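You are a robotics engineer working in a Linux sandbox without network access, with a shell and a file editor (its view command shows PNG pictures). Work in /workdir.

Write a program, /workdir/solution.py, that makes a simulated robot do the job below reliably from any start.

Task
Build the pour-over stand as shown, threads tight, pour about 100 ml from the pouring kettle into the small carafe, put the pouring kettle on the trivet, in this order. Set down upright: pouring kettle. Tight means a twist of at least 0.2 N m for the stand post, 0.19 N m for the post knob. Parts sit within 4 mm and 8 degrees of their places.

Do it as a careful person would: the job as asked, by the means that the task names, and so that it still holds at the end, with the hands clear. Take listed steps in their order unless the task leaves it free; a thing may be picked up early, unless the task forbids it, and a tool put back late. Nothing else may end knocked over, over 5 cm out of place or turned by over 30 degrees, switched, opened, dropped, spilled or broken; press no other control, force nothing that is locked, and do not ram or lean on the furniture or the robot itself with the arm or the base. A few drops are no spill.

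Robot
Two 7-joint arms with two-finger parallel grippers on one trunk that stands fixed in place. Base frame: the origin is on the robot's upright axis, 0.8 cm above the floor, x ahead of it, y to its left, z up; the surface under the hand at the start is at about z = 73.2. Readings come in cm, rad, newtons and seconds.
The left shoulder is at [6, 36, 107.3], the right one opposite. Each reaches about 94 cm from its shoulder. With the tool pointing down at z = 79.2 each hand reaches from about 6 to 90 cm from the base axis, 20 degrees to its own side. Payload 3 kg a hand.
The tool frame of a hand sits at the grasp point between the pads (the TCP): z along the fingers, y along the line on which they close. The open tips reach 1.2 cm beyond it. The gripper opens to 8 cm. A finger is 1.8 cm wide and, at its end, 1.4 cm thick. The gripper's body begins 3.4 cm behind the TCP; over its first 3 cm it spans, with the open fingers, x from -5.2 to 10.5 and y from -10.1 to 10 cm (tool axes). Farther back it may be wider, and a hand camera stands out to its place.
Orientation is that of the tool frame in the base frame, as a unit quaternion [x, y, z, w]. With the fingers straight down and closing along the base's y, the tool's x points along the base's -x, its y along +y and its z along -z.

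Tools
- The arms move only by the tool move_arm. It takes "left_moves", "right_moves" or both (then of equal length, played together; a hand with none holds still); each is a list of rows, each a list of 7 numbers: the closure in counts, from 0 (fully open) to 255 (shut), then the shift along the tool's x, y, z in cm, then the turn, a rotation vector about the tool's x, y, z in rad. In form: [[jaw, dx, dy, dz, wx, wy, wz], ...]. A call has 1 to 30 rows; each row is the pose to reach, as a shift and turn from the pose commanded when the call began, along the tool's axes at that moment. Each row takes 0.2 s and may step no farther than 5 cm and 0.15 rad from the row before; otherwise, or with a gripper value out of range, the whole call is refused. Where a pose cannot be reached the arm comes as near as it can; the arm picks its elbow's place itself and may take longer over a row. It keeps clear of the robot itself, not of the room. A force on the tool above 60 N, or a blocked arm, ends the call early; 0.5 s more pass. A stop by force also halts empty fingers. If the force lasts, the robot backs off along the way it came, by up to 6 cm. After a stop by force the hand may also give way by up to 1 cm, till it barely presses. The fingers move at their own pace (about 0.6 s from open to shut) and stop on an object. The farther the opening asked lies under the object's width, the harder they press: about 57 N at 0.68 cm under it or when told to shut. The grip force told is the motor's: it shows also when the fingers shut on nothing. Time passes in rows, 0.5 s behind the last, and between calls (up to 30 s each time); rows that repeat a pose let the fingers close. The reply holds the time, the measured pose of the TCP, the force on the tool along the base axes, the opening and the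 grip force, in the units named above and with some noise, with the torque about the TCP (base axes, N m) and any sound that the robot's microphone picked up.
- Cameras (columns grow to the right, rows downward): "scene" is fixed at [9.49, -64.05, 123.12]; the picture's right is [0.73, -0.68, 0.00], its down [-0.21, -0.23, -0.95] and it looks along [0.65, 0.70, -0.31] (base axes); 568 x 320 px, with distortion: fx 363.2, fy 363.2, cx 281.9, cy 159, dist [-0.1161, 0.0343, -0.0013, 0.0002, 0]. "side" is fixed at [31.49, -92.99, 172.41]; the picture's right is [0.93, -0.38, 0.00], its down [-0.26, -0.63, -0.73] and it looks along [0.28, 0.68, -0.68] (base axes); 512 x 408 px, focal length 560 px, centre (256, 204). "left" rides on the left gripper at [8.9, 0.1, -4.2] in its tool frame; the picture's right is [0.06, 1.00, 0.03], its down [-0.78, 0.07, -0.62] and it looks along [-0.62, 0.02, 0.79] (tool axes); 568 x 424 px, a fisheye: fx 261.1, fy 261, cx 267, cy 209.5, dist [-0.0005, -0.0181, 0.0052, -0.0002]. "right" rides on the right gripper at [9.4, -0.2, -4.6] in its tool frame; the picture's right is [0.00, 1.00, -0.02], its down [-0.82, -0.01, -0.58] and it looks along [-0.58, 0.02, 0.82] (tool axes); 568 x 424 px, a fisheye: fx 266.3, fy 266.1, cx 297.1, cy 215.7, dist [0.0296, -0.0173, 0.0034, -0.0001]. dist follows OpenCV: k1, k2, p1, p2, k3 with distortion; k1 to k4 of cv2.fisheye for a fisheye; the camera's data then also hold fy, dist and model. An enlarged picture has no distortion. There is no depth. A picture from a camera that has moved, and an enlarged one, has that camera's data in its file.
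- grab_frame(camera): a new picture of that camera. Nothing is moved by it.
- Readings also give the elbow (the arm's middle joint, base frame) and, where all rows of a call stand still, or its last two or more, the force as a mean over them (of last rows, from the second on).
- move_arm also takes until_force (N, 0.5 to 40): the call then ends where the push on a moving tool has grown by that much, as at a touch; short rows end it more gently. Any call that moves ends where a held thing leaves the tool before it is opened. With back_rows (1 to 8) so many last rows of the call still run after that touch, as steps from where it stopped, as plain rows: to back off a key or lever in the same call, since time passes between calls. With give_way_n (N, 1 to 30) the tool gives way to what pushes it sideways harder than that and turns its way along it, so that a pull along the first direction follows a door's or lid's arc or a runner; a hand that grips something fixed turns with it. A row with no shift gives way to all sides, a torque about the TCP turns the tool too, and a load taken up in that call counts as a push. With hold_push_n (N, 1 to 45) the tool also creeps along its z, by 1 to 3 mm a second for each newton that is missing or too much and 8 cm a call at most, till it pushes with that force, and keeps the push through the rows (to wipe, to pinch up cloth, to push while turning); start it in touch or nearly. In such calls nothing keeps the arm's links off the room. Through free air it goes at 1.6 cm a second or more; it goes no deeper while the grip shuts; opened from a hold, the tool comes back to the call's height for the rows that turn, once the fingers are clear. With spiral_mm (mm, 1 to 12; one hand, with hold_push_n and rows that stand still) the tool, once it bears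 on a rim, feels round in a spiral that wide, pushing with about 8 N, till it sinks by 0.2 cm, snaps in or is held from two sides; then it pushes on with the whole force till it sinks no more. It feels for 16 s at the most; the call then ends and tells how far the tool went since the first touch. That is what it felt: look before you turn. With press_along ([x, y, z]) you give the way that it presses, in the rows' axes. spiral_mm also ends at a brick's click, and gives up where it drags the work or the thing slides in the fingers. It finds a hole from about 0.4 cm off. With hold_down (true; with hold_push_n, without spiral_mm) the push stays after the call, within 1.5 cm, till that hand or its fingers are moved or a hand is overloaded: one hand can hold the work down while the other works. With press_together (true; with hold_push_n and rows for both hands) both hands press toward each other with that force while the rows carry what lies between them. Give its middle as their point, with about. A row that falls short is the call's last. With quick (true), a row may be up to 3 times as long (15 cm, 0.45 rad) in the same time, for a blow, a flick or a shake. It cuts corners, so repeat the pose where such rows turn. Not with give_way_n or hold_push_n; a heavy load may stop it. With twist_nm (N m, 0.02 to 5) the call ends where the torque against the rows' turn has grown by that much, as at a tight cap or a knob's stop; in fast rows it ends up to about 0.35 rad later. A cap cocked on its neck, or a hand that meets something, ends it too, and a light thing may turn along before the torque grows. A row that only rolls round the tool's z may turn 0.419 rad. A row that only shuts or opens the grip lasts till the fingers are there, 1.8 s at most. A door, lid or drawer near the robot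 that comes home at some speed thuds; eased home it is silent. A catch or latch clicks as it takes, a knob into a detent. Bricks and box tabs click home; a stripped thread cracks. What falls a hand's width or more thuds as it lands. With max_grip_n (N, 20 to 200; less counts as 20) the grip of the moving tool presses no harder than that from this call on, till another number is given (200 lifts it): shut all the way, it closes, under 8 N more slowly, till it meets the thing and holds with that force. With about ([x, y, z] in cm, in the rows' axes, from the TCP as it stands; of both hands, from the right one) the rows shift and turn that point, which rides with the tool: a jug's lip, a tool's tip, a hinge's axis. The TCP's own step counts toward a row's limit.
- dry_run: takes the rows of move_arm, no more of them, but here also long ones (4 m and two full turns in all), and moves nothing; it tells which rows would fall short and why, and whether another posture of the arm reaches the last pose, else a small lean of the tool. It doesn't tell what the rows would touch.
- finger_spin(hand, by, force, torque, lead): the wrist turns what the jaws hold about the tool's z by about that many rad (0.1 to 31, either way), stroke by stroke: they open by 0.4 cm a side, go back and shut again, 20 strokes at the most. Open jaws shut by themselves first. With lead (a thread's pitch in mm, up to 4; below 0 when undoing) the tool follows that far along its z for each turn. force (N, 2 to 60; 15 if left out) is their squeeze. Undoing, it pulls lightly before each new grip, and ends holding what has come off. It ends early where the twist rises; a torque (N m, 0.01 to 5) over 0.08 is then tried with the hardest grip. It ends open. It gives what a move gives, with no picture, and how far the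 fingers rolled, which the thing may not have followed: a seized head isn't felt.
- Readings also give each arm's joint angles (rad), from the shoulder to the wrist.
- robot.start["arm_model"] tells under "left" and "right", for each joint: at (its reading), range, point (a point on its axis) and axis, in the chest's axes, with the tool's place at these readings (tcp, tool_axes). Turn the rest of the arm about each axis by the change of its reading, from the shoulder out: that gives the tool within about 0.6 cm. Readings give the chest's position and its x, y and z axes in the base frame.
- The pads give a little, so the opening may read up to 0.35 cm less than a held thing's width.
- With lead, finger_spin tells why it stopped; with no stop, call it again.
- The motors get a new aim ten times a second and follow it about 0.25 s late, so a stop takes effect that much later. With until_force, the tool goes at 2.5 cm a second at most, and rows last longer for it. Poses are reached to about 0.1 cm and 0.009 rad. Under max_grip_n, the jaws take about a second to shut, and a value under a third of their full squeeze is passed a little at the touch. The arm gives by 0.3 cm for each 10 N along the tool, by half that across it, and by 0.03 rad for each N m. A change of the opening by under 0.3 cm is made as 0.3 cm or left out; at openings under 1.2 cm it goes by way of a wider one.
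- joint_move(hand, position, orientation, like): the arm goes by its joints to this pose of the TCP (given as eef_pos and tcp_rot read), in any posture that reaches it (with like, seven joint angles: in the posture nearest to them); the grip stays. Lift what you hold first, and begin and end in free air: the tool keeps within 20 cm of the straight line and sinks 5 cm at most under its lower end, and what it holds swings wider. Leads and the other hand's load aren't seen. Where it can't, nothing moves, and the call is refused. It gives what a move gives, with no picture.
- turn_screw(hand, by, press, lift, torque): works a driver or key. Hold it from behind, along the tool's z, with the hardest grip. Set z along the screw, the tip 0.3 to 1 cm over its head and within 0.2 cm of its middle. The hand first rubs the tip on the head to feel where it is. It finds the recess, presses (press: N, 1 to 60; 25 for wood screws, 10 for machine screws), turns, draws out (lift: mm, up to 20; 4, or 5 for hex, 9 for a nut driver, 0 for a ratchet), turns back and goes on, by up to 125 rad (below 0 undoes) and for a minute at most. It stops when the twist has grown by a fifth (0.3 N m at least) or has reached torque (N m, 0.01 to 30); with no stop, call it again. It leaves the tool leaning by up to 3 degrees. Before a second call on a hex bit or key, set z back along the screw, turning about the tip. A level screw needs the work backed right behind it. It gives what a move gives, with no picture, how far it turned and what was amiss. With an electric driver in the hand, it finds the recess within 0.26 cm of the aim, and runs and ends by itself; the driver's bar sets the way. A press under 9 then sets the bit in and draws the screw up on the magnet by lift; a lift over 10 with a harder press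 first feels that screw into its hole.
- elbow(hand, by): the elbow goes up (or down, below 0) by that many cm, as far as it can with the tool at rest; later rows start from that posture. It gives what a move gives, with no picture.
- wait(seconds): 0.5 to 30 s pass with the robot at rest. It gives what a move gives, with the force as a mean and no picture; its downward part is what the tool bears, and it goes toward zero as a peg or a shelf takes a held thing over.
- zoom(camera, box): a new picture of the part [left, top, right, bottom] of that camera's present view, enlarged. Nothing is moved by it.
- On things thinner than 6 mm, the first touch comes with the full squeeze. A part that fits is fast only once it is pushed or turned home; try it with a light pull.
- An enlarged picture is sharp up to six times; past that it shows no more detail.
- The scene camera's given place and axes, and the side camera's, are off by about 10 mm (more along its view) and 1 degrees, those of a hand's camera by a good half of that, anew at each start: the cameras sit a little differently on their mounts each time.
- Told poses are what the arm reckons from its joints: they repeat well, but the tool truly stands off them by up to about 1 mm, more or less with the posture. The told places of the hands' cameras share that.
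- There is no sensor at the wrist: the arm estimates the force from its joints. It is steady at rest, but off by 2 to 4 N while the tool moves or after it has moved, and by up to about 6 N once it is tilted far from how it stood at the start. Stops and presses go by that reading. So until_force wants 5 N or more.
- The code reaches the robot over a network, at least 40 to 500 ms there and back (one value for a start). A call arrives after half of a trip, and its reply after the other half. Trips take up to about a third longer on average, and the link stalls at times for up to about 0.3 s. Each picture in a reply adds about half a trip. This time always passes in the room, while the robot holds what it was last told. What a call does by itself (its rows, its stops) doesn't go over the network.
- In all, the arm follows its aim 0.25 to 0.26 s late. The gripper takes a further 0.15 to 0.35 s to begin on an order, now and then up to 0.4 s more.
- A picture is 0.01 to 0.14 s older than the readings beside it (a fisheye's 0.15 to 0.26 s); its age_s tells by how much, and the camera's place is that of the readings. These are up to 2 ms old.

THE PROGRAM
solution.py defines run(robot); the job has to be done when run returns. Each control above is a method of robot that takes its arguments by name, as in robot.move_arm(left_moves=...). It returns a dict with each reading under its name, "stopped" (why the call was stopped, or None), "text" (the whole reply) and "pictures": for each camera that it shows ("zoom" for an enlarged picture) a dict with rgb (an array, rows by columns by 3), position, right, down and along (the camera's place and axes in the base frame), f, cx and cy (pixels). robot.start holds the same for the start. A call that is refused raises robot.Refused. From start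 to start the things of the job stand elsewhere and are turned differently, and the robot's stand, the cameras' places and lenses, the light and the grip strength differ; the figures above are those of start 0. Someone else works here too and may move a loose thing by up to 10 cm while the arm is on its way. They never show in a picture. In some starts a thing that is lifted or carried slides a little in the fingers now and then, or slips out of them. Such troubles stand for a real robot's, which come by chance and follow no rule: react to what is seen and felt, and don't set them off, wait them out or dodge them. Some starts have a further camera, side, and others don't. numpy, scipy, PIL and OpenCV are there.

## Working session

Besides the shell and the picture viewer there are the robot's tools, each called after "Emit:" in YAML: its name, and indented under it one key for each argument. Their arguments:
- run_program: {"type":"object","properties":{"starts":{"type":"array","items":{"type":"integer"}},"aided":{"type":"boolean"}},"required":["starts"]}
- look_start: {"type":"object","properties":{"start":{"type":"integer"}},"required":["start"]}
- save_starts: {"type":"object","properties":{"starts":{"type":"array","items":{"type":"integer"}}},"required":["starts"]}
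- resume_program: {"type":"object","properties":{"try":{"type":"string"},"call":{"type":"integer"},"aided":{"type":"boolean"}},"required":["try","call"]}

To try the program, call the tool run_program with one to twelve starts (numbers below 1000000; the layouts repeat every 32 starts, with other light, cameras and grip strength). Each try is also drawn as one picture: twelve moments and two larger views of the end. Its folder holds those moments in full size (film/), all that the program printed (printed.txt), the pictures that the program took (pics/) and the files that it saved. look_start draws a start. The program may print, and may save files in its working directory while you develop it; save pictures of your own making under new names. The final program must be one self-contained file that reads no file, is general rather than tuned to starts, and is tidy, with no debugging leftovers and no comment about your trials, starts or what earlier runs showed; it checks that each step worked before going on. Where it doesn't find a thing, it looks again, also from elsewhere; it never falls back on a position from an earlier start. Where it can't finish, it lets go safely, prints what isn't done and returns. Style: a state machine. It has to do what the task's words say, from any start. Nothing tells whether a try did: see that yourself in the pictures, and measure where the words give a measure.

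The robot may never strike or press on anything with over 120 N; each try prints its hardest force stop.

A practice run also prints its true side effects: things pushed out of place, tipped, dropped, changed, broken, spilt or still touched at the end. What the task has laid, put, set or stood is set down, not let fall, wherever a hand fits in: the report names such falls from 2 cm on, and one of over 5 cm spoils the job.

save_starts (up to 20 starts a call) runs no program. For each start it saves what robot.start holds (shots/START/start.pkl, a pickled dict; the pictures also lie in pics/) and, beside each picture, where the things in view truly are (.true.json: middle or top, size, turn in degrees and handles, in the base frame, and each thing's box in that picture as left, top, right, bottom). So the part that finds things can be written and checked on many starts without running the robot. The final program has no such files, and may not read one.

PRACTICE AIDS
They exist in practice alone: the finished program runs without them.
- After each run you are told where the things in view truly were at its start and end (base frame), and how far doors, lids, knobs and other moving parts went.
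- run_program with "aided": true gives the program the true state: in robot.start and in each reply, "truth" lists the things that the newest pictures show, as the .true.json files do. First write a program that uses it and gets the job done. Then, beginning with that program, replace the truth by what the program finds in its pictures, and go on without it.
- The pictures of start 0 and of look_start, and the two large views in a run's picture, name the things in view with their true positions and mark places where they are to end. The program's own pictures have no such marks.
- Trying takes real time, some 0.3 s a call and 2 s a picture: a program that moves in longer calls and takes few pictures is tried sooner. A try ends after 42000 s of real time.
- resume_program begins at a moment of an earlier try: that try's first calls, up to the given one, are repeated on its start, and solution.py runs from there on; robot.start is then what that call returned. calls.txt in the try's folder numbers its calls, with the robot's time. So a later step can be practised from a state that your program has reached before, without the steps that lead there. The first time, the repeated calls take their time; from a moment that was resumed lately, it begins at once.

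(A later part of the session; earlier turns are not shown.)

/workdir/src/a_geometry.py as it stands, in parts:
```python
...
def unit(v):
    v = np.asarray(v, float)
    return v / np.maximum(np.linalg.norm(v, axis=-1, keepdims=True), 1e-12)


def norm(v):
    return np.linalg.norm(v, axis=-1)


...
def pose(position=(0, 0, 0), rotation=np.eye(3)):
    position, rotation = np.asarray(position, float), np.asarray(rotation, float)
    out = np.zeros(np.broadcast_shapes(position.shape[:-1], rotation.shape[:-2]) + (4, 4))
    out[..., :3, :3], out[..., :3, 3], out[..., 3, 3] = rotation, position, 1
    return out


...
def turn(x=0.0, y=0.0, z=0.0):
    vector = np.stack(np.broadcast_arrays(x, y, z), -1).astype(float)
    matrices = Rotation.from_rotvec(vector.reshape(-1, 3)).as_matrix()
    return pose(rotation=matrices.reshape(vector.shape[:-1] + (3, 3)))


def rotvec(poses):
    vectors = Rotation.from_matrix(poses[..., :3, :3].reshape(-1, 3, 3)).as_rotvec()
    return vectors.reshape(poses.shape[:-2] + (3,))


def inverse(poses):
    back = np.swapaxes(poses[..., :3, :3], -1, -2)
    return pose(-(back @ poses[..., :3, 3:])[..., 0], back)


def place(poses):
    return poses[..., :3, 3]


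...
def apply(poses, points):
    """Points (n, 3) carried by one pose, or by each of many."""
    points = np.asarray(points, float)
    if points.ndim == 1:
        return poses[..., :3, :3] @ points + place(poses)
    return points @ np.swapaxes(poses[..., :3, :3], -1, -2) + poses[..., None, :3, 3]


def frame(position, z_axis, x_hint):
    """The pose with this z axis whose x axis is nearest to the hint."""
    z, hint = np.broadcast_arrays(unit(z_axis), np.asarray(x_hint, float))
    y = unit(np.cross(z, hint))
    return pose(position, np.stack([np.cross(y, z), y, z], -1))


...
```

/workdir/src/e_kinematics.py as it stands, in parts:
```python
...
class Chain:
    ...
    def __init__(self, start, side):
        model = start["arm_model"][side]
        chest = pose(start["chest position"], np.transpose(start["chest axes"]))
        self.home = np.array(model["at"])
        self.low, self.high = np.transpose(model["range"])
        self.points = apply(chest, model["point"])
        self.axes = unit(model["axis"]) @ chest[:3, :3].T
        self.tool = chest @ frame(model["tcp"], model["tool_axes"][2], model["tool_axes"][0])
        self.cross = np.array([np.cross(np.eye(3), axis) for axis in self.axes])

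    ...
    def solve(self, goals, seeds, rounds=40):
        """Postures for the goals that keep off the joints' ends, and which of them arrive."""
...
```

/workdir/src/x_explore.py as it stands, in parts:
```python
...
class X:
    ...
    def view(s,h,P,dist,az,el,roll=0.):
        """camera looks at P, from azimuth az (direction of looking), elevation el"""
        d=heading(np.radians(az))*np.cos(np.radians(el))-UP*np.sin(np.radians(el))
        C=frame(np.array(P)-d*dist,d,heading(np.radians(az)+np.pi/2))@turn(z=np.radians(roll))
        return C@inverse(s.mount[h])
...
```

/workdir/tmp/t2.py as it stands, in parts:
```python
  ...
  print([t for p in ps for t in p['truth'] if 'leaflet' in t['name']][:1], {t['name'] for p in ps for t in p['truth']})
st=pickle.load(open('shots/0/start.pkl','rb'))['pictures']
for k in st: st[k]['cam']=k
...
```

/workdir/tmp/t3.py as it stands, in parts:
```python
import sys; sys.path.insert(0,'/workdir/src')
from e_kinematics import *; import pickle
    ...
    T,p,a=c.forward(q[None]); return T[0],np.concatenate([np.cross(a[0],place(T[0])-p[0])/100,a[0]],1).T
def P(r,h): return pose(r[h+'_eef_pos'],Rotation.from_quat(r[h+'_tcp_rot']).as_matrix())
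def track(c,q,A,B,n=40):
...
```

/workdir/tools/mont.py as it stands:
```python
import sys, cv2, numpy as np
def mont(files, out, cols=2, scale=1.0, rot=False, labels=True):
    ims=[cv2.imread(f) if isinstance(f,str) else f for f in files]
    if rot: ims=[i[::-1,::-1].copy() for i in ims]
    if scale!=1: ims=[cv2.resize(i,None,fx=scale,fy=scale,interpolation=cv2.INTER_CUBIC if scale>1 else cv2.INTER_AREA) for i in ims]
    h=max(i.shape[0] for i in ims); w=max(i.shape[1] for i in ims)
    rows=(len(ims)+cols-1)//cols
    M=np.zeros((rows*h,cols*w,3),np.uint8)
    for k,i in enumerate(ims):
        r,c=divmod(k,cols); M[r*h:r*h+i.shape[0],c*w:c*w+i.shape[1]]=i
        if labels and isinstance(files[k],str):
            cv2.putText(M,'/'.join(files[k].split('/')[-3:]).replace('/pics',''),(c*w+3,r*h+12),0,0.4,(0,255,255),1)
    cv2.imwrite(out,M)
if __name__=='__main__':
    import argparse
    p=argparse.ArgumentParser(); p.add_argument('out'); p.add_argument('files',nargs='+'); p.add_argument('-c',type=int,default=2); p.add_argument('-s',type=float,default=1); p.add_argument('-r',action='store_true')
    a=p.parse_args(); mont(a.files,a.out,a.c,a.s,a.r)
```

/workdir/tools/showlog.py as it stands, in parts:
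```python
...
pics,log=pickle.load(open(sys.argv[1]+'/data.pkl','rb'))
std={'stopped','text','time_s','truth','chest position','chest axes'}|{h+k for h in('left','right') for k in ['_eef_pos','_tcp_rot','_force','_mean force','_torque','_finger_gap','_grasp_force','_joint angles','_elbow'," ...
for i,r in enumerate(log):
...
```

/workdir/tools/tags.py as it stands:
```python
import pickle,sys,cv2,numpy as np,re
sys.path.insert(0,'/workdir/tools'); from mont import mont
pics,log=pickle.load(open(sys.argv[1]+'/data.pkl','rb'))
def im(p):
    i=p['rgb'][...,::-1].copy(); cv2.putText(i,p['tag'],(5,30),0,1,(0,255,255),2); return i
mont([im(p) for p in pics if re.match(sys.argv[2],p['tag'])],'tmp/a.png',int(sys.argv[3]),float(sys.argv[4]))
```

Emit:
run_program:
  starts: [0,1,2,3,4,5,6,7,8,9,10,11]
  aided: true

```text
start 0: the program ran to its end; ended at 47 s after 35 calls; force stops 0; side effects: none; picture: runs/018_start0/film.png
truly, at the start (base frame, cm): cork pad middle [62.5, 13.9, 73.9], turned -75.0 degrees; small carafe middle [70.0, 16.1, 79.3], turned -132.0 degrees; brass arm middle [59.6, -2.7, 74.2], turned 116.0 degrees; cone dripper middle [81.8, 12.9, 76.7], turned -177.0 degrees; stand post middle [62.6, 27.8, 74.6], turned -170.0 degrees; post knob middle [58.8, 20.1, 74.1], turned -63.0 degrees; pouring kettle middle [76.2, -31.9, 78.3], turned -170.0 degrees; trivet top [71.3, -19.2, 73.9], turned 174.0 degrees
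truly, at the end (base frame, cm): cork pad middle [62.5, 13.9, 73.9], turned -75.0 degrees; small carafe middle [70.0, 16.1, 79.3], turned -132.0 degrees; brass arm middle [59.6, -2.7, 74.2], turned 116.0 degrees; cone dripper middle [81.8, 12.9, 76.7], turned -177.0 degrees; stand post middle [62.6, 27.8, 74.6], turned -170.0 degrees; post knob middle [58.8, 20.1, 74.1], turned -63.0 degrees; pouring kettle middle [76.2, -31.9, 78.3], turned -170.0 degrees; trivet top [71.3, -19.2, 73.9], turned 174.0 degrees
truly, parts that move: sample box inner wall turns from 90 (shut) to 0 (open) degrees: -0 at the start, -0 to -0 on the way, -0 at the end; sample box wall top turns from 90 (shut) to 0 (open) degrees: -0 at the start, -0 to -0 on the way, -0 at the end; sample box front wall turns from 90 (shut) to 0 (open) degrees: -0 at the start, -0 to -0 on the way, -0 at the end; sample box right front ear turns from 90 (shut) to 0 (open) degrees: -0 at the start, -0 to -0 on the way, -0 at the end; sample box left front ear turns from 90 (shut) to 0 (open) degrees: -0 at the start, -0 to -0 on the way, -0 at the end

start 1: the program ran to its end; ended at 45 s after 35 calls; force stops 0; side effects: none; picture: runs/018_start1/film.png
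truly, at the start (base frame, cm): cork pad middle [66.8, 25.3, 73.9], turned -93.0 degrees; small carafe middle [73.5, 40.3, 79.4], turned -32.0 degrees; brass arm middle [67.0, 9.7, 74.2], turned -76.0 degrees; cone dripper middle [89.3, 29.6, 76.8], turned -49.0 degrees; stand post middle [72.3, 32.6, 74.7], turned 141.0 degrees; post knob middle [60.7, 35.6, 74.2], turned 170.0 degrees; pouring kettle middle [79.8, -18.2, 78.4], turned -162.0 degrees; trivet top [71.8, -7.5, 74.0], turned -155.0 degrees
truly, at the end (base frame, cm): cork pad middle [66.8, 25.3, 73.9], turned -93.0 degrees; small carafe middle [73.5, 40.3, 79.4], turned -32.0 degrees; brass arm middle [67.0, 9.7, 74.2], turned -76.0 degrees; cone dripper middle [89.3, 29.6, 76.8], turned -49.0 degrees; stand post middle [72.3, 32.6, 74.7], turned 141.0 degrees; post knob middle [60.7, 35.6, 74.2], turned 170.0 degrees; pouring kettle middle [79.8, -18.2, 78.4], turned -162.0 degrees; trivet top [71.8, -7.5, 74.0], turned -155.0 degrees
truly, parts that move: sample box inner wall turns from 90 (shut) to 0 (open) degrees: -0 at the start, -0 to -0 on the way, -0 at the end; sample box wall top turns from 90 (shut) to 0 (open) degrees: -0 at the start, -0 to -0 on the way, -0 at the end; sample box right front ear turns from 90 (shut) to 0 (open) degrees: -0 at the start, -0 to -0 on the way, -0 at the end; sample box front wall turns from 90 (shut) to 0 (open) degrees: -0 at the start, -0 to -0 on the way, -0 at the end; sample box left front ear turns from 90 (shut) to 0 (open) degrees: -0 at the start, -0 to -0 on the way, -0 at the end

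start 2: the program ran to its end; ended at 47 s after 35 calls; force stops 0; side effects: none; picture: runs/018_start2/film.png
truly, at the start (base frame, cm): cork pad middle [81.1, 22.1, 75.1], turned 99.0 degrees; small carafe middle [71.6, 21.5, 80.6], turned -105.0 degrees; brass arm middle [60.2, 0.7, 75.4], turned -90.0 degrees; cone dripper middle [81.3, 12.2, 78.0], turned 119.0 degrees; stand post middle [61.4, 26.7, 75.7], turned 152.0 degrees; post knob middle [58.4, 12.8, 75.4], turned -38.0 degrees; pouring kettle middle [81.5, -25.2, 79.5], turned 174.0 degrees; trivet top [61.4, -20.0, 75.1], turned -160.0 degrees
truly, at the end (base frame, cm): cork pad middle [81.1, 22.1, 75.1], turned 99.0 degrees; small carafe middle [71.6, 21.5, 80.6], turned -105.0 degrees; brass arm middle [60.2, 0.7, 75.4], turned -90.0 degrees; cone dripper middle [81.3, 12.2, 78.0], turned 119.0 degrees; stand post middle [61.4, 26.7, 75.7], turned 152.0 degrees; post knob middle [58.4, 12.8, 75.4], turned -38.0 degrees; pouring kettle middle [81.5, -25.2, 79.5], turned 174.0 degrees; trivet top [61.4, -20.0, 75.1], turned -160.0 degrees
truly, parts that move: sample box inner wall turns from 90 (shut) to 0 (open) degrees: -0 at the start, -0 to -0 on the way, -0 at the end; sample box wall top turns from 90 (shut) to 0 (open) degrees: -0 at the start, -0 to -0 on the way, -0 at the end; sample box right front ear turns from 90 (shut) to 0 (open) degrees: -0 at the start, -0 to -0 on the way, -0 at the end; sample box front wall turns from 90 (shut) to 0 (open) degrees: -0 at the start, -0 to -0 on the way, -0 at the end; sample box left front ear turns from 90 (shut) to 0 (open) degrees: -0 at the start, -0 to -0 on the way, -0 at the end

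start 3: the program ran to its end; ended at 71 s after 44 calls; force stops 0; side effects: none; picture: runs/018_start3/film.png
truly, at the start (base frame, cm): cork pad middle [64.7, 41.9, 75.6], turned 124.0 degrees; small carafe middle [67.3, 27.8, 81.0], turned 48.0 degrees; brass arm middle [61.8, 12.7, 75.9], turned -87.0 degrees; cone dripper middle [74.9, 44.2, 78.4], turned -90.0 degrees; stand post middle [52.1, 42.1, 76.2], turned 61.0 degrees; post knob middle [54.9, 34.0, 75.8], turned -155.0 degrees; pouring kettle middle [79.1, -12.0, 80.0], turned 114.0 degrees; trivet top [63.7, -2.0, 75.6], turned -179.0 degrees
truly, at the end (base frame, cm): cork pad middle [64.7, 41.9, 75.6], turned 124.0 degrees; small carafe middle [67.3, 27.8, 81.0], turned 48.0 degrees; brass arm middle [61.8, 12.7, 75.9], turned -87.0 degrees; cone dripper middle [74.9, 44.2, 78.4], turned -90.0 degrees; stand post middle [52.1, 42.1, 76.2], turned 61.0 degrees; post knob middle [54.9, 34.0, 75.8], turned -155.0 degrees; pouring kettle middle [79.1, -12.0, 80.0], turned 114.0 degrees; trivet top [63.7, -2.0, 75.6], turned -179.0 degrees
truly, parts that move: sample box inner wall turns from 90 (shut) to 0 (open) degrees: -0 at the start, -0 to -0 on the way, -0 at the end; sample box wall top turns from 90 (shut) to 0 (open) degrees: -0 at the start, -0 to -0 on the way, -0 at the end; sample box right front ear turns from 90 (shut) to 0 (open) degrees: -0 at the start, -0 to -0 on the way, -0 at the end; sample box front wall turns from 90 (shut) to 0 (open) degrees: -0 at the start, -0 to -0 on the way, -0 at the end
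off right (np.float64(4.057034015139631), np.float64(0.03162569220172493)) chest axes: [[1.0, 0.0, 0.0], [0.0, 1.0, 0.0], [0.0, 0.0, 1.0]]

start 4: the program ran to its end; ended at 74 s after 44 calls; force stops 0; side effects: none; picture: runs/018_start4/film.png
truly, at the start (base frame, cm): cork pad middle [67.6, 12.4, 75.4], turned -108.0 degrees; small carafe middle [70.7, 28.1, 80.9], turned 96.0 degrees; brass arm middle [62.8, -1.0, 75.7], turned -106.0 degrees; cone dripper middle [84.6, 13.8, 78.3], turned -122.0 degrees; stand post middle [75.2, 14.9, 76.1], turned -38.0 degrees; post knob middle [82.7, 25.7, 75.7], turned -4.0 degrees; pouring kettle middle [72.4, -28.9, 79.8], turned -35.0 degrees; trivet top [62.1, -14.9, 75.4], turned -178.0 degrees
truly, at the end (base frame, cm): cork pad middle [67.6, 12.4, 75.4], turned -108.0 degrees; small carafe middle [70.7, 28.1, 80.9], turned 96.0 degrees; brass arm middle [62.8, -1.0, 75.7], turned -106.0 degrees; cone dripper middle [84.6, 13.8, 78.3], turned -122.0 degrees; stand post middle [75.2, 14.9, 76.1], turned -38.0 degrees; post knob middle [82.7, 25.7, 75.7], turned -4.0 degrees; pouring kettle middle [72.4, -28.9, 79.8], turned -35.0 degrees; trivet top [62.1, -14.9, 75.4], turned -178.0 degrees
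truly, parts that move: sample box inner wall turns from 90 (shut) to 0 (open) degrees: -0 at the start, -0 to -0 on the way, -0 at the end; sample box wall top turns from 90 (shut) to 0 (open) degrees: -0 at the start, -0 to -0 on the way, -0 at the end; sample box right front ear turns from 90 (shut) to 0 (open) degrees: -0 at the start, -0 to -0 on the way, -0 at the end; sample box front wall turns from 90 (shut) to 0 (open) degrees: -0 at the start, -0 to -0 on the way, -0 at the end; sample box left front ear turns from 90 (shut) to 0 (open) degrees: -0 at the start, -0 to -0 on the way, -0 at the end
off left (np.float64(0.042426406871191105), np.float64(0.3310742324732378)) chest axes: [[1.0, 0.0, 0.0], [0.0, 1.0, 0.0], [0.0, 0.0, 1.0]]
off left (np.float64(7.9509056087970285), np.float64(0.6681715092409413)) chest axes: [[1.0, 0.0, 0.0], [0.0, 1.0, -0.0001], [0.0, 0.0001, 1.0]]
off left (np.float64(0.33896902513356403), np.float64(0.0044721285014619055)) chest axes: [[1.0, 0.0, -0.0001], [0.0, 1.0, -0.0001], [0.0001, 0.0001, 1.0]]

start 5: the program ran to its end; ended at 67 s after 44 calls; force stops 0; side effects: none; picture: runs/018_start5/film.png
truly, at the start (base frame, cm): cork pad middle [59.7, 18.9, 74.9], turned -106.0 degrees; small carafe middle [61.8, 36.4, 80.3], turned -125.0 degrees; brass arm middle [56.7, 7.5, 75.2], turned -70.0 degrees; cone dripper middle [70.3, 22.7, 77.8], turned 102.0 degrees; stand post middle [84.3, 22.6, 75.6], turned 54.0 degrees; post knob middle [59.0, 26.8, 75.1], turned 11.0 degrees; pouring kettle middle [65.4, -24.3, 79.3], turned 9.0 degrees; trivet top [60.0, -9.5, 74.9], turned 167.0 degrees
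truly, at the end (base frame, cm): cork pad middle [59.7, 18.9, 74.9], turned -106.0 degrees; small carafe middle [61.8, 36.4, 80.3], turned -125.0 degrees; brass arm middle [56.7, 7.5, 75.2], turned -70.0 degrees; cone dripper middle [70.3, 22.7, 77.8], turned 102.0 degrees; stand post middle [84.3, 22.6, 75.6], turned 54.0 degrees; post knob middle [59.0, 26.8, 75.1], turned 11.0 degrees; pouring kettle middle [65.4, -24.3, 79.3], turned 9.0 degrees; trivet top [60.0, -9.5, 74.9], turned 167.0 degrees
truly, parts that move: sample box inner wall turns from 90 (shut) to 0 (open) degrees: -0 at the start, -0 to -0 on the way, -0 at the end; sample box wall top turns from 90 (shut) to 0 (open) degrees: -0 at the start, -0 to -0 on the way, -0 at the end; sample box right front ear turns from 90 (shut) to 0 (open) degrees: -0 at the start, -0 to -0 on the way, -0 at the end; sample box front wall turns from 90 (shut) to 0 (open) degrees: -0 at the start, -0 to -0 on the way, -0 at the end
off left (np.float64(0.0734846922835044), np.float64(0.1566038459472061)) chest axes: [[1.0, 0.0, 0.0], [0.0, 1.0, 0.0], [0.0, 0.0, 1.0]]
off left (np.float64(0.3925557285278154), np.float64(0.005999982000097161)) chest axes: [[1.0, 0.0001, -0.0002], [-0.0001, 1.0, 0.0003], [0.0002, -0.0003, 1.0]]

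start 6: the program ran to its end; ended at 55 s after 35 calls; force stops 0; side effects: none; picture: runs/018_start6/film.png
truly, at the start (base frame, cm): cork pad middle [63.3, 16.2, 74.2], turned 178.0 degrees; small carafe middle [84.6, 28.1, 79.6], turned 121.0 degrees; brass arm middle [63.9, 2.7, 74.5], turned -95.0 degrees; cone dripper middle [85.0, 15.5, 77.0], turned -131.0 degrees; stand post middle [73.3, 28.0, 74.9], turned 27.0 degrees; post knob middle [70.3, 12.2, 74.4], turned 2.0 degrees; pouring kettle middle [76.1, -29.2, 78.6], turned -6.0 degrees; trivet top [63.6, -15.4, 74.2], turned -170.0 degrees
truly, at the end (base frame, cm): cork pad middle [63.3, 16.2, 74.2], turned 178.0 degrees; small carafe middle [84.6, 28.1, 79.6], turned 121.0 degrees; brass arm middle [63.9, 2.7, 74.5], turned -95.0 degrees; cone dripper middle [85.0, 15.5, 77.0], turned -131.0 degrees; stand post middle [73.3, 28.0, 74.9], turned 27.0 degrees; post knob middle [70.3, 12.2, 74.4], turned 2.0 degrees; pouring kettle middle [76.1, -29.2, 78.6], turned -6.0 degrees; trivet top [63.6, -15.4, 74.2], turned -170.0 degrees
truly, parts that move: sample box inner wall turns from 90 (shut) to 0 (open) degrees: -0 at the start, -0 to -0 on the way, -0 at the end; sample box wall top turns from 90 (shut) to 0 (open) degrees: -0 at the start, -0 to -0 on the way, -0 at the end; sample box right front ear turns from 90 (shut) to 0 (open) degrees: -0 at the start, -0 to -0 on the way, -0 at the end; sample box front wall turns from 90 (shut) to 0 (open) degrees: -0 at the start, -0 to -0 on the way, -0 at the end; sample box left front ear turns from 90 (shut) to 0 (open) degrees: -0 at the start, -0 to -0 on the way, -0 at the end

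start 7: the program ran to its end; ended at 69 s after 44 calls; force stops 0; side effects: none; picture: runs/018_start7/film.png
truly, at the start (base frame, cm): cork pad middle [52.7, 18.4, 75.3], turned -60.0 degrees; small carafe middle [59.6, 27.1, 80.8], turned 109.0 degrees; brass arm middle [57.6, 5.7, 75.6], turned -65.0 degrees; cone dripper middle [72.7, 29.4, 78.2], turned -89.0 degrees; stand post middle [69.3, 36.7, 75.9], turned -129.0 degrees; post knob middle [67.1, 18.3, 75.6], turned 158.0 degrees; pouring kettle middle [69.1, -24.8, 79.8], turned 7.0 degrees; trivet top [63.6, -10.5, 75.4], turned -167.0 degrees; trivet middle [63.6, -10.5, 75.0], turned -77.0 degrees
truly, at the end (base frame, cm): cork pad middle [52.7, 18.4, 75.3], turned -60.0 degrees; small carafe middle [59.6, 27.1, 80.8], turned 109.0 degrees; brass arm middle [57.6, 5.7, 75.6], turned -65.0 degrees; cone dripper middle [72.7, 29.4, 78.2], turned -89.0 degrees; stand post middle [69.3, 36.7, 75.9], turned -129.0 degrees; post knob middle [67.1, 18.3, 75.6], turned 158.0 degrees; pouring kettle middle [69.1, -24.8, 79.8], turned 7.0 degrees; trivet top [63.6, -10.5, 75.4], turned -167.0 degrees
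truly, parts that move: sample box inner wall turns from 90 (shut) to 0 (open) degrees: -0 at the start, -0 to -0 on the way, -0 at the end; sample box wall top turns from 90 (shut) to 0 (open) degrees: -0 at the start, -0 to -0 on the way, -0 at the end; sample box right front ear turns from 90 (shut) to 0 (open) degrees: -0 at the start, -0 to -0 on the way, -0 at the end; sample box front wall turns from 90 (shut) to 0 (open) degrees: -0 at the start, -0 to -0 on the way, -0 at the end
off left (np.float64(0.13638181696985852), np.float64(0.2354452264986578)) chest axes: [[1.0, 0.0, 0.0001], [0.0, 1.0, 0.0], [-0.0001, 0.0, 1.0]]
off left (np.float64(2.8268710617925183), np.float64(0.2606497728566302)) chest axes: [[1.0, 0.0, 0.0], [0.0, 1.0, -0.0001], [0.0, 0.0001, 1.0]]

start 8: the program ran to its end; ended at 54 s after 35 calls; force stops 0; side effects: none; picture: runs/018_start8/film.png
truly, at the start (base frame, cm): cork pad middle [63.4, -7.0, 74.0], turned -89.0 degrees; small carafe middle [67.0, 5.3, 79.5], turned -16.0 degrees; brass arm middle [58.6, -17.2, 74.3], turned -96.0 degrees; cone dripper middle [85.3, -9.8, 76.9], turned -164.0 degrees; stand post middle [72.0, -9.6, 74.7], turned 28.0 degrees; post knob middle [61.5, 1.0, 74.3], turned -115.0 degrees; pouring kettle middle [58.5, -51.6, 78.4], turned 9.0 degrees; trivet top [56.0, -34.2, 74.0], turned 147.0 degrees
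truly, at the end (base frame, cm): cork pad middle [63.4, -7.0, 74.0], turned -89.0 degrees; small carafe middle [67.0, 5.3, 79.5], turned -16.0 degrees; brass arm middle [58.6, -17.2, 74.3], turned -96.0 degrees; cone dripper middle [85.3, -9.8, 76.9], turned -164.0 degrees; stand post middle [72.0, -9.6, 74.7], turned 28.0 degrees; post knob middle [61.5, 1.0, 74.3], turned -115.0 degrees; pouring kettle middle [58.5, -51.6, 78.4], turned 9.0 degrees; trivet top [56.0, -34.2, 74.0], turned 147.0 degrees
truly, parts that move: sample box inner wall turns from 90 (shut) to 0 (open) degrees: -0 at the start, -0 to -0 on the way, -0 at the end; sample box wall top turns from 90 (shut) to 0 (open) degrees: -0 at the start, -0 to -0 on the way, -0 at the end; sample box right front ear turns from 90 (shut) to 0 (open) degrees: -0 at the start, -0 to -0 on the way, -0 at the end; sample box front wall turns from 90 (shut) to 0 (open) degrees: -0 at the start, -0 to -0 on the way, -0 at the end
off left (np.float64(0.9129074432821772), np.float64(0.0028186556370996593)) chest axes: [[1.0, 0.0, -0.0001], [0.0, 1.0, 0.0], [0.0001, 0.0, 1.0]]
off left (np.float64(20.976694210480357), np.float64(0.16261347818233796)) chest axes: [[1.0, 0.0, 0.0001], [0.0, 1.0, -0.0001], [-0.0001, 0.0001, 1.0]]

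start 9: the program ran to its end; ended at 51 s after 35 calls; force stops 0; side effects: none; picture: runs/018_start9/film.png
truly, at the start (base frame, cm): cork pad middle [60.9, -3.4, 75.6], turned -94.0 degrees; small carafe middle [71.5, 6.7, 81.1], turned 127.0 degrees; brass arm middle [57.9, -15.1, 75.9], turned -98.0 degrees; cone dripper middle [87.2, -0.7, 78.5], turned 92.0 degrees; stand post middle [67.4, -2.2, 76.4], turned -33.0 degrees; post knob middle [59.4, 9.4, 75.9], turned -79.0 degrees; pouring kettle middle [73.1, -45.7, 80.1], turned 112.0 degrees; trivet top [58.0, -33.1, 75.7], turned -178.0 degrees
truly, at the end (base frame, cm): cork pad middle [60.9, -3.4, 75.6], turned -94.0 degrees; small carafe middle [71.5, 6.7, 81.1], turned 127.0 degrees; brass arm middle [57.9, -15.1, 75.9], turned -98.0 degrees; cone dripper middle [87.2, -0.7, 78.5], turned 92.0 degrees; stand post middle [67.4, -2.2, 76.4], turned -33.0 degrees; post knob middle [59.4, 9.4, 75.9], turned -79.0 degrees; pouring kettle middle [73.1, -45.7, 80.1], turned 112.0 degrees; trivet top [58.0, -33.1, 75.7], turned -178.0 degrees
truly, parts that move: sample box inner wall turns from 90 (shut) to 0 (open) degrees: -0 at the start, -0 to -0 on the way, -0 at the end; sample box wall top turns from 90 (shut) to 0 (open) degrees: -0 at the start, -0 to -0 on the way, -0 at the end; sample box right front ear turns from 90 (shut) to 0 (open) degrees: -0 at the start, -0 to -0 on the way, -0 at the end; sample box front wall turns from 90 (shut) to 0 (open) degrees: -0 at the start, -0 to -0 on the way, -0 at the end
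off left (np.float64(9.477453508195124), np.float64(0.07542017076613468)) chest axes: [[1.0, -0.0001, -0.0001], [0.0001, 1.0, 0.0], [0.0001, 0.0, 1.0]]

start 10: the program ran to its end; ended at 78 s after 44 calls; force stops 0; side effects: none; picture: runs/018_start10/film.png
truly, at the start (base frame, cm): cork pad middle [54.7, 26.9, 74.7], turned -76.0 degrees; small carafe middle [76.6, 37.3, 80.2], turned -38.0 degrees; brass arm middle [58.3, 14.7, 75.0], turned -75.0 degrees; cone dripper middle [71.3, 48.0, 77.6], turned -47.0 degrees; stand post middle [51.6, 42.5, 75.4], turned 131.0 degrees; post knob middle [69.7, 35.9, 75.0], turned -145.0 degrees; pouring kettle middle [72.8, -8.3, 79.1], turned -158.0 degrees; trivet top [64.6, 0.1, 74.8], turned -168.0 degrees; trivet middle [64.6, 0.1, 74.4], turned -78.0 degrees
truly, at the end (base frame, cm): cork pad middle [54.7, 26.9, 74.7], turned -76.0 degrees; small carafe middle [76.6, 37.3, 80.2], turned -38.0 degrees; brass arm middle [58.3, 14.7, 75.0], turned -75.0 degrees; cone dripper middle [71.3, 48.0, 77.6], turned -47.0 degrees; stand post middle [51.6, 42.5, 75.4], turned 131.0 degrees; post knob middle [69.7, 35.9, 75.0], turned -145.0 degrees; pouring kettle middle [72.8, -8.3, 79.1], turned -158.0 degrees; trivet top [64.6, 0.1, 74.8], turned -168.0 degrees
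truly, parts that move: sample box inner wall turns from 90 (shut) to 0 (open) degrees: -0 at the start, -0 to -0 on the way, -0 at the end; sample box wall top turns from 90 (shut) to 0 (open) degrees: -0 at the start, -0 to -0 on the way, -0 at the end; sample box right front ear turns from 90 (shut) to 0 (open) degrees: -0 at the start, -0 to -0 on the way, -0 at the end; sample box front wall turns from 90 (shut) to 0 (open) degrees: -0 at the start, -0 to -0 on the way, -0 at the end; sample box left front ear turns from 90 (shut) to 0 (open) degrees: -0 at the start, -0 to -0 on the way, -0 at the end

start 11: the program ran to its end; ended at 75 s after 44 calls; force stops 0; side effects: none; picture: runs/018_start11/film.png
truly, at the start (base frame, cm): cork pad middle [61.7, 36.0, 74.9], turned -94.0 degrees; small carafe middle [70.4, 48.7, 80.4], turned 112.0 degrees; brass arm middle [53.3, 37.4, 75.2], turned 113.0 degrees; cone dripper middle [72.5, 34.4, 77.8], turned -75.0 degrees; stand post middle [58.9, 48.2, 75.4], turned -33.0 degrees; post knob middle [82.3, 21.4, 75.1], turned -123.0 degrees; pouring kettle middle [71.3, -10.7, 79.3], turned -168.0 degrees; trivet top [62.1, 1.5, 74.9], turned 171.0 degrees; trivet middle [62.1, 1.5, 74.6], turned -99.0 degrees
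truly, at the end (base frame, cm): cork pad middle [61.7, 36.0, 74.9], turned -94.0 degrees; small carafe middle [70.4, 48.7, 80.4], turned 112.0 degrees; brass arm middle [53.3, 37.4, 75.2], turned 113.0 degrees; cone dripper middle [72.5, 34.4, 77.8], turned -75.0 degrees; stand post middle [58.9, 48.2, 75.4], turned -33.0 degrees; post knob middle [82.3, 21.4, 75.1], turned -123.0 degrees; pouring kettle middle [71.3, -10.7, 79.3], turned -168.0 degrees; trivet top [62.1, 1.5, 74.9], turned 171.0 degrees
truly, parts that move: sample box inner wall turns from 90 (shut) to 0 (open) degrees: -0 at the start, -0 to -0 on the way, -0 at the end; sample box wall top turns from 90 (shut) to 0 (open) degrees: -0 at the start, -0 to -0 on the way, -0 at the end; sample box right front ear turns from 90 (shut) to 0 (open) degrees: -0 at the start, -0 to -0 on the way, -0 at the end; sample box front wall turns from 90 (shut) to 0 (open) degrees: -0 at the start, -0 to -0 on the way, -0 at the end; sample box left front ear turns from 90 (shut) to 0 (open) degrees: -0 at the start, -0 to -0 on the way, -0 at the end
```

```bash
cd /workdir; python tools/tags.py runs/018_start8 . 5 .6
```

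```text
(no output)
```

View /workdir/tmp/a.png

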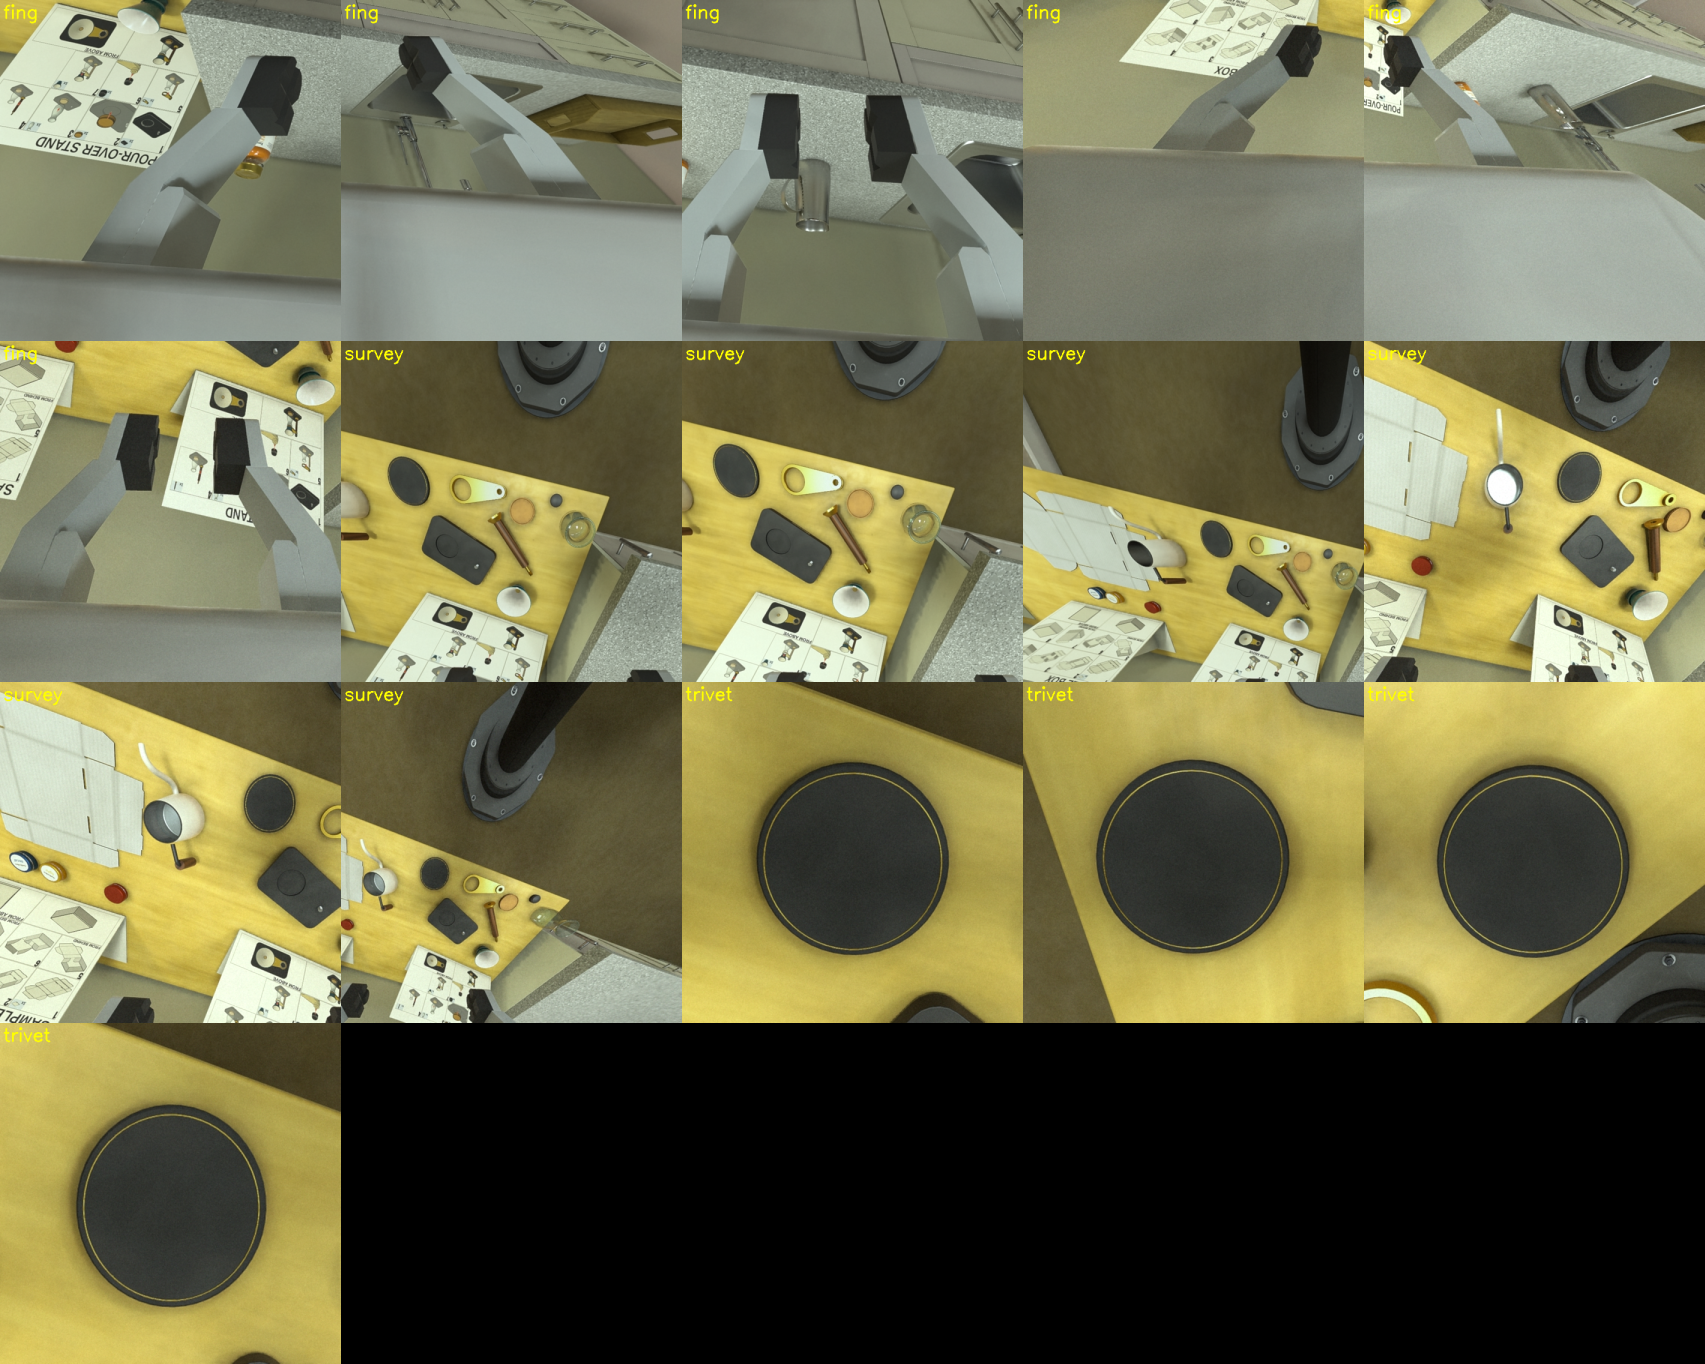

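```bash
cd /workdir
cat > src/d_vision.py <<'EOF'
from c_things import *


# ---------------------------------------------------------------- pictures

OPPONENT = np.array([[1 / 3, 1 / 3, 1 / 3], [1, -1, 0], [0.5, 0.5, -1]], np.float32)


def camera_pose(shot):
    return frame(shot["position"], shot["along"], shot["right"])


def through_lens(shot, points):
    """Pixels of points given in the camera's frame."""
    flat = points[..., :2] / np.maximum(points[..., 2:], 1e-3)
    if shot.get("model") == "fisheye":
        radius = norm(points[..., :2]) + 1e-9
        angle = np.arctan2(radius, points[..., 2])
        flat = points[..., :2] * (angle * np.polyval([*shot["dist"][::-1], 1], angle ** 2) / radius)[..., None]
    return flat * [shot["f"], shot.get("fy", shot["f"])] + [shot["cx"], shot["cy"]]


def read(image, pixels):
    flat = np.resize(pixels.astype(np.float32), (pixels.size // 2048 + 1, 1024, 2))
    values = cv2.remap(image, np.clip(flat, -9, 9000), None, cv2.INTER_LINEAR, borderMode=cv2.BORDER_REPLICATE)
    return values.reshape(-1, image.shape[2])[:pixels.size // 2].reshape(pixels.shape[:-1] + image.shape[2:])


def ramp(value, zero, one):
    return np.clip((value - zero) / (one - zero), 0, 1)


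class Camera:
    """A hand's camera: where it is said to sit on the tool, where it does sit, and how it sees the table."""

    def __init__(self, shot, tool):
        self.shot, self.table_colour = shot, None
        self.told = self.mount = inverse(tool) @ camera_pose(shot)

    def box(self, tool, points):
        """The square part of the view that holds the points, or None if they are out of view."""
        pixels = through_lens(self.shot, apply(inverse(tool @ self.mount), points))
        size = self.shot["rgb"].shape[1::-1]
        low, high = np.clip(pixels.min(0), 0, size), np.clip(pixels.max(0), 0, size)
        return [int(v) for v in (*low, *high)] if min(high - low) > 8 else None


class Picture:
    def __init__(self, shot, camera, gap):
        self.shot, self.camera, self.gap, self.made = shot, camera, gap, {}
        self.tool = camera_pose(shot) @ inverse(camera.told)

    @property
    def eye(self):
        return place(self.tool @ self.camera.mount)

    def project(self, points):
        return through_lens(self.shot, apply(inverse(self.tool @ self.camera.mount), points))

    def pixel(self, points):
        """The size of a pixel at these points."""
        local = apply(inverse(self.tool @ self.camera.mount), points)
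        far = norm(local) if self.shot.get("model") else np.maximum(local[..., 2], 0.6 * norm(local))
        return np.median(far) / self.shot["f"]

    def shows(self, points):
        """Which points lie in the picture and not behind the hand's own body or fingers."""
        pixels = self.project(points)
        seen = np.all((pixels > 2) & (pixels < np.array(self.shot["rgb"].shape[1::-1]) - 3), -1)
        eye = place(self.camera.mount)
        ray = apply(inverse(self.tool), points) - eye
        seen &= unit(ray) @ self.camera.mount[:3, 2] > 0.52
        for x in (1.05, 0, -1.05):
            share = (x - eye[0]) / np.minimum(ray[..., 0], -1e-6)
            out, z = abs(eye[1] + ray[..., 1] * share) - self.gap / 2, eye[2] + ray[..., 2] * share
            finger = (out > ramp(z, -0.8, -1.0) - 0.12) & (out < 1.4 + 1.1 * ramp(z, -0.4, -2.1))
            seen &= (share > 1) | (z > 1.3) | ((z > -3.0) & ~finger)
        return seen

    def colours(self, blur):
        """Lightness, redness and yellowness on a log scale, blurred by about that many pixels."""
        key = "colours", round(2 * np.log2(max(blur, 0.7)))
        if key not in self.made:
            logs = np.log(self.shot["rgb"].astype(np.float32) + 20) @ OPPONENT.T
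            self.made[key] = cv2.GaussianBlur(logs, (0, 0), 2 ** (key[1] / 2))
        return self.made[key]

    def edge_field(self, width):
        """The way that edges run, as a vector of the doubled angle, spread over about that many pixels."""
        key = "edges", round(2 * np.log2(max(width, 1)))
        if key not in self.made:
            width = 2 ** (key[1] / 2)
            dy, dx = np.gradient(self.colours(width / 4), axis=(0, 1))
            tensor = np.stack([(dx * dx - dy * dy).sum(-1), (2 * dx * dy).sum(-1), (dx * dx + dy * dy).sum(-1)], -1)
            tensor = cv2.GaussianBlur(tensor / np.sqrt(tensor[..., 2:] + 1e-6), (0, 0), width / 1.6)
            self.made[key] = tensor[..., :2] / (tensor[..., 2:] + 0.04 / width)
        return self.made[key]

    def edginess(self, points, tangents, slack):
        """From -1 to 1, how much the picture has edges along the tangents within the slack (cm) of the points."""
        pixels = self.project(points)
        run = unit(self.project(points + 0.1 * tangents) - pixels)
        field = read(self.edge_field(slack / self.pixel(points)), pixels)
        return field[..., 0] * (run[..., 1] ** 2 - run[..., 0] ** 2) - 2 * field[..., 1] * run[..., 0] * run[..., 1]

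    def match(self, points, tangents, reach):
        """For contour points: the way across, how far that way the best edge lies, and how clear it is."""
        across = unit(np.cross(points - self.eye, tangents))
        along = unit(np.cross(across, points - self.eye))
        pixel = self.pixel(points)
        reach = max(reach, 2.5 * pixel)
        step = reach / 7
        offsets = np.arange(-9, 10) * step
        blur = max(0.7, 0.5 * step / pixel)
        strips = points + along * np.array([-2, 0, 2])[:, None, None, None] * blur * pixel + across * offsets[:, None, None]
        colours = read(self.colours(blur), self.project(strips))
        jump = norm(np.gradient(colours.mean(0), axis=0)) * 2.5 * blur * pixel / step
        drift = norm(colours[2] - colours[0]) * 0.6
        clarity = jump ** 2 / (jump ** 2 + 6 * drift ** 2 + 0.035 ** 2)
        peak = (jump[1:-1] > jump[:-2]) & (jump[1:-1] >= jump[2:])
        merit = (clarity * np.sqrt(jump) * np.exp(-(offsets[:, None] / reach) ** 2))[1:-1] * peak
        best, each = merit.argmax(0) + 1, np.arange(len(points))
        before, top, after = (jump[best + k, each] for k in (-1, 0, 1))
        offset = offsets[best] + step * np.clip(0.5 * (after - before) / (2 * top - before - after + 1e-9), -0.5, 0.5)
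        return across, offset, clarity[best, each] * peak.any(0)
EOF
cat > tools/fingcal.py <<'EOF'
import sys,pickle,glob,time; sys.path.insert(0,'/workdir/src'); sys.path.insert(0,'/workdir/tools')
from d_vision import *
from mont import mont
def load(s,run='018'):
    st=pickle.load(open(f'/workdir/shots/{s}/start.pkl','rb')); pics,log=pickle.load(open(f'/workdir/runs/{run}_start{s}/data.pkl','rb'))
    cams={h:Camera(st['pictures'][h],pose(st[h+'_eef_pos'],Rotation.from_quat(st[h+'_tcp_rot']).as_matrix())) for h in('left','right')}
    P=[]
    for h in cams: q=Picture(st['pictures'][h],cams[h],8.); q.tag='start'; q.h=h; P.append(q)
    for p in pics:
        if p['cam'] in cams: q=Picture(p,cams[p['cam']],p['state'][p['cam']+'_finger_gap']); q.tag=p['tag']; q.h=p['cam']; P.append(q)
    return cams,P,log[-1]
def draw(p,pts,col=(0,0,255),im=None):
    im=p.shot['rgb'][...,::-1].copy() if im is None else im
    for u in p.project(pts):
        if np.all(abs(u)<2000): cv2.circle(im,tuple(int(round(v*8)) for v in u),5,col,-1,cv2.LINE_AA,3)
    return im
E=np.array([[(.875,.77,-.45),(.875,.77,.85)],[(.875,1.25,-.45),(.875,1.25,.8)],[(.875,.2,1.0),(.875,1.1,1.0)],[(-.875,.1,-.6),(-.875,.6,-.6)],
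 [(1.0,1.45,-.75),(1.0,2.25,-2.1)],[(1.0,2.33,-2.35),(1.0,2.33,-3.15)],[(-1.0,.78,-.75),(-1.0,1.25,-1.6)]])
def marks(E,gap,body=(2.6,-3.45),n=8):
    s=(np.arange(n)+.5)/n; P=[];T=[];I=[]
    for sg in(1,-1):
        for i,(a,b) in enumerate((E+[0,gap/2,0])*[1,sg,1]):
            P.append(a+(b-a)*s[:,None]); T.append(np.tile(unit(b-a),(n,1))); I+= [(i,sg)]*n
    y=np.linspace(-4.5,4.5,24); P.append(np.c_[y*0+body[0],y,y*0+body[1]]); T.append(np.tile([0,1.,0],(24,1))); I+=[(len(E),1)]*24
    return np.concatenate(P),np.concatenate(T),np.array(I)
def inside(p,X):
    u=p.project(X); return np.all((u>3)&(u<564),-1)
def cal(cam,F,E,body=(2.6,-3.45)):
    g=np.stack(np.meshgrid(np.arange(-1.5,1.6,.25),np.arange(-1.2,1.21,.12),np.arange(-1.4,1.41,.12),indexing='ij'),-1).reshape(-1,3)
    cam.mount=cam.told; sc=0
    for p in F:
        P,T,_=marks(E,p.gap,body,3); k=inside(p,apply(p.tool,P))
        sc=sc+p.edginess(apply(p.tool,P[k]-g[:,None]),T[k]@p.tool[:3,:3].T,.14).sum(1)
    cam.mount=pose(g[sc.argmax()])@cam.told
    for reach in(.2,.15,.1,.07,.05):
        J=[];r=[];w=[];obs=[]
        for p in F:
            P,T,I=marks(E,p.gap,body); k=inside(p,apply(p.tool,P)); P,T,I=P[k],T[k],I[k]
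            a,o,c=p.match(apply(p.tool,P),T@p.tool[:3,:3].T,reach); a=a@p.tool[:3,:3]
            J.append(np.c_[a,np.cross(P,a)]); r.append(o); w.append(c); obs.append((apply(inverse(cam.mount),P+a*o[:,None]),I,c,p.gap))
        J,r,w=map(np.concatenate,(J,r,w)); x=np.zeros(6)
        for it in range(5):
            W=w/(1+((r-J@x)/(reach*.25))**2)**2; x=np.linalg.solve(J.T@(J*W[:,None])+np.diag([1e-2]*3+[10]*3),J.T@(W*r))
        cam.mount=inverse(pose(x[:3])@turn(*x[3:]))@cam.mount
    return obs,np.median(abs(r)),np.mean(w*(abs(r)<.03))
if __name__=='__main__':
    out=[]
    for s in range(12):
        cams,P,T=load(s)
        for h,cam in cams.items():
            F=[p for p in P if p.tag=='fing' and p.h==h]; t=time.time(); _,m,f=cal(cam,F,E); D=inverse(cam.told)@cam.mount
            print(s,h,np.round(place(cam.mount)-place(cam.told),2),np.round(np.degrees(rotvec(D)),2),round(m,3),round(f,2),round(time.time()-t,1))
            if s==8: out+=[draw(p,apply(p.tool,marks(E,p.gap)[0])) for p in F]
    mont(out,'/workdir/tmp/a.png',3)
EOF
python tools/fingcal.py
```

```text
0 left [-0.42  0.49 -0.03] [ 0.09 -0.82  0.94] 0.012 0.55 0.2
0 right [-0.33 -0.11  0.38] [-1.51  0.66 -0.61] 0.016 0.56 0.2
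1 left [-1.26 -0.14  0.97] [-1.9   0.7   0.26] 0.008 0.58 0.2
1 right [-0.55  0.66  0.72] [-1.04 -0.93  1.46] 0.009 0.61 0.2
2 left [-0.14  0.2   0.6 ] [-0.67 -1.74  1.65] 0.009 0.69 0.2
2 right [-0.62 -0.02  0.76] [-1.28  1.31 -1.2 ] 0.009 0.67 0.2
3 left [-0.04 -0.1   0.17] [ 0.05 -0.14  0.01] 0.011 0.5 0.2
3 right [-0.12  0.17  0.7 ] [-1.05  1.19 -0.11] 0.01 0.58 0.2
4 left [ 0.06  0.46 -0.02] [ 0.22 -1.83  1.16] 0.015 0.53 0.2
4 right [ 0.51 -0.18 -0.48] [-0.06 -0.28 -0.  ] 0.011 0.55 0.2
5 left [-0.65 -0.12  0.72] [-0.84  1.02 -1.05] 0.01 0.61 0.2
5 right [-0.2   0.11  0.34] [-0.01  0.24 -0.44] 0.01 0.6 0.2
6 left [-1.01 -0.47  0.5 ] [-1.81  1.57 -1.02] 0.012 0.65 0.2
6 right [-0.42 -0.29  0.2 ] [-1.45 -0.4   0.51] 0.011 0.65 0.2
7 left [-0.24  0.06  0.39] [-0.4  -1.7   0.59] 0.013 0.55 0.2
7 right [-0.44 -0.1  -0.19] [-1.22  0.21 -0.33] 0.014 0.46 0.2
8 left [-0.78  0.48  0.69] [-0.36 -2.48  0.48] 0.013 0.58 0.2
8 right [-0.46  0.35 -0.13] [-0.17 -0.86  0.83] 0.016 0.48 0.2
9 left [-0.67  0.55  0.67] [-0.48 -0.8   1.31] 0.012 0.62 0.2
9 right [-0.43  0.26  0.55] [-0.33 -0.82  1.12] 0.01 0.61 0.2
10 left [-1.21  1.   -0.11] [-0.08 -1.14  1.03] 0.014 0.52 0.2
10 right [-0.24 -0.52  0.03] [-1.66  0.99 -0.88] 0.012 0.56 0.2
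11 left [0.07 0.03 0.06] [-0.58 -0.72  0.28] 0.016 0.45 0.2
11 right [-0.87  0.05  0.83] [-0.77 -0.5   0.56] 0.012 0.61 0.2
```

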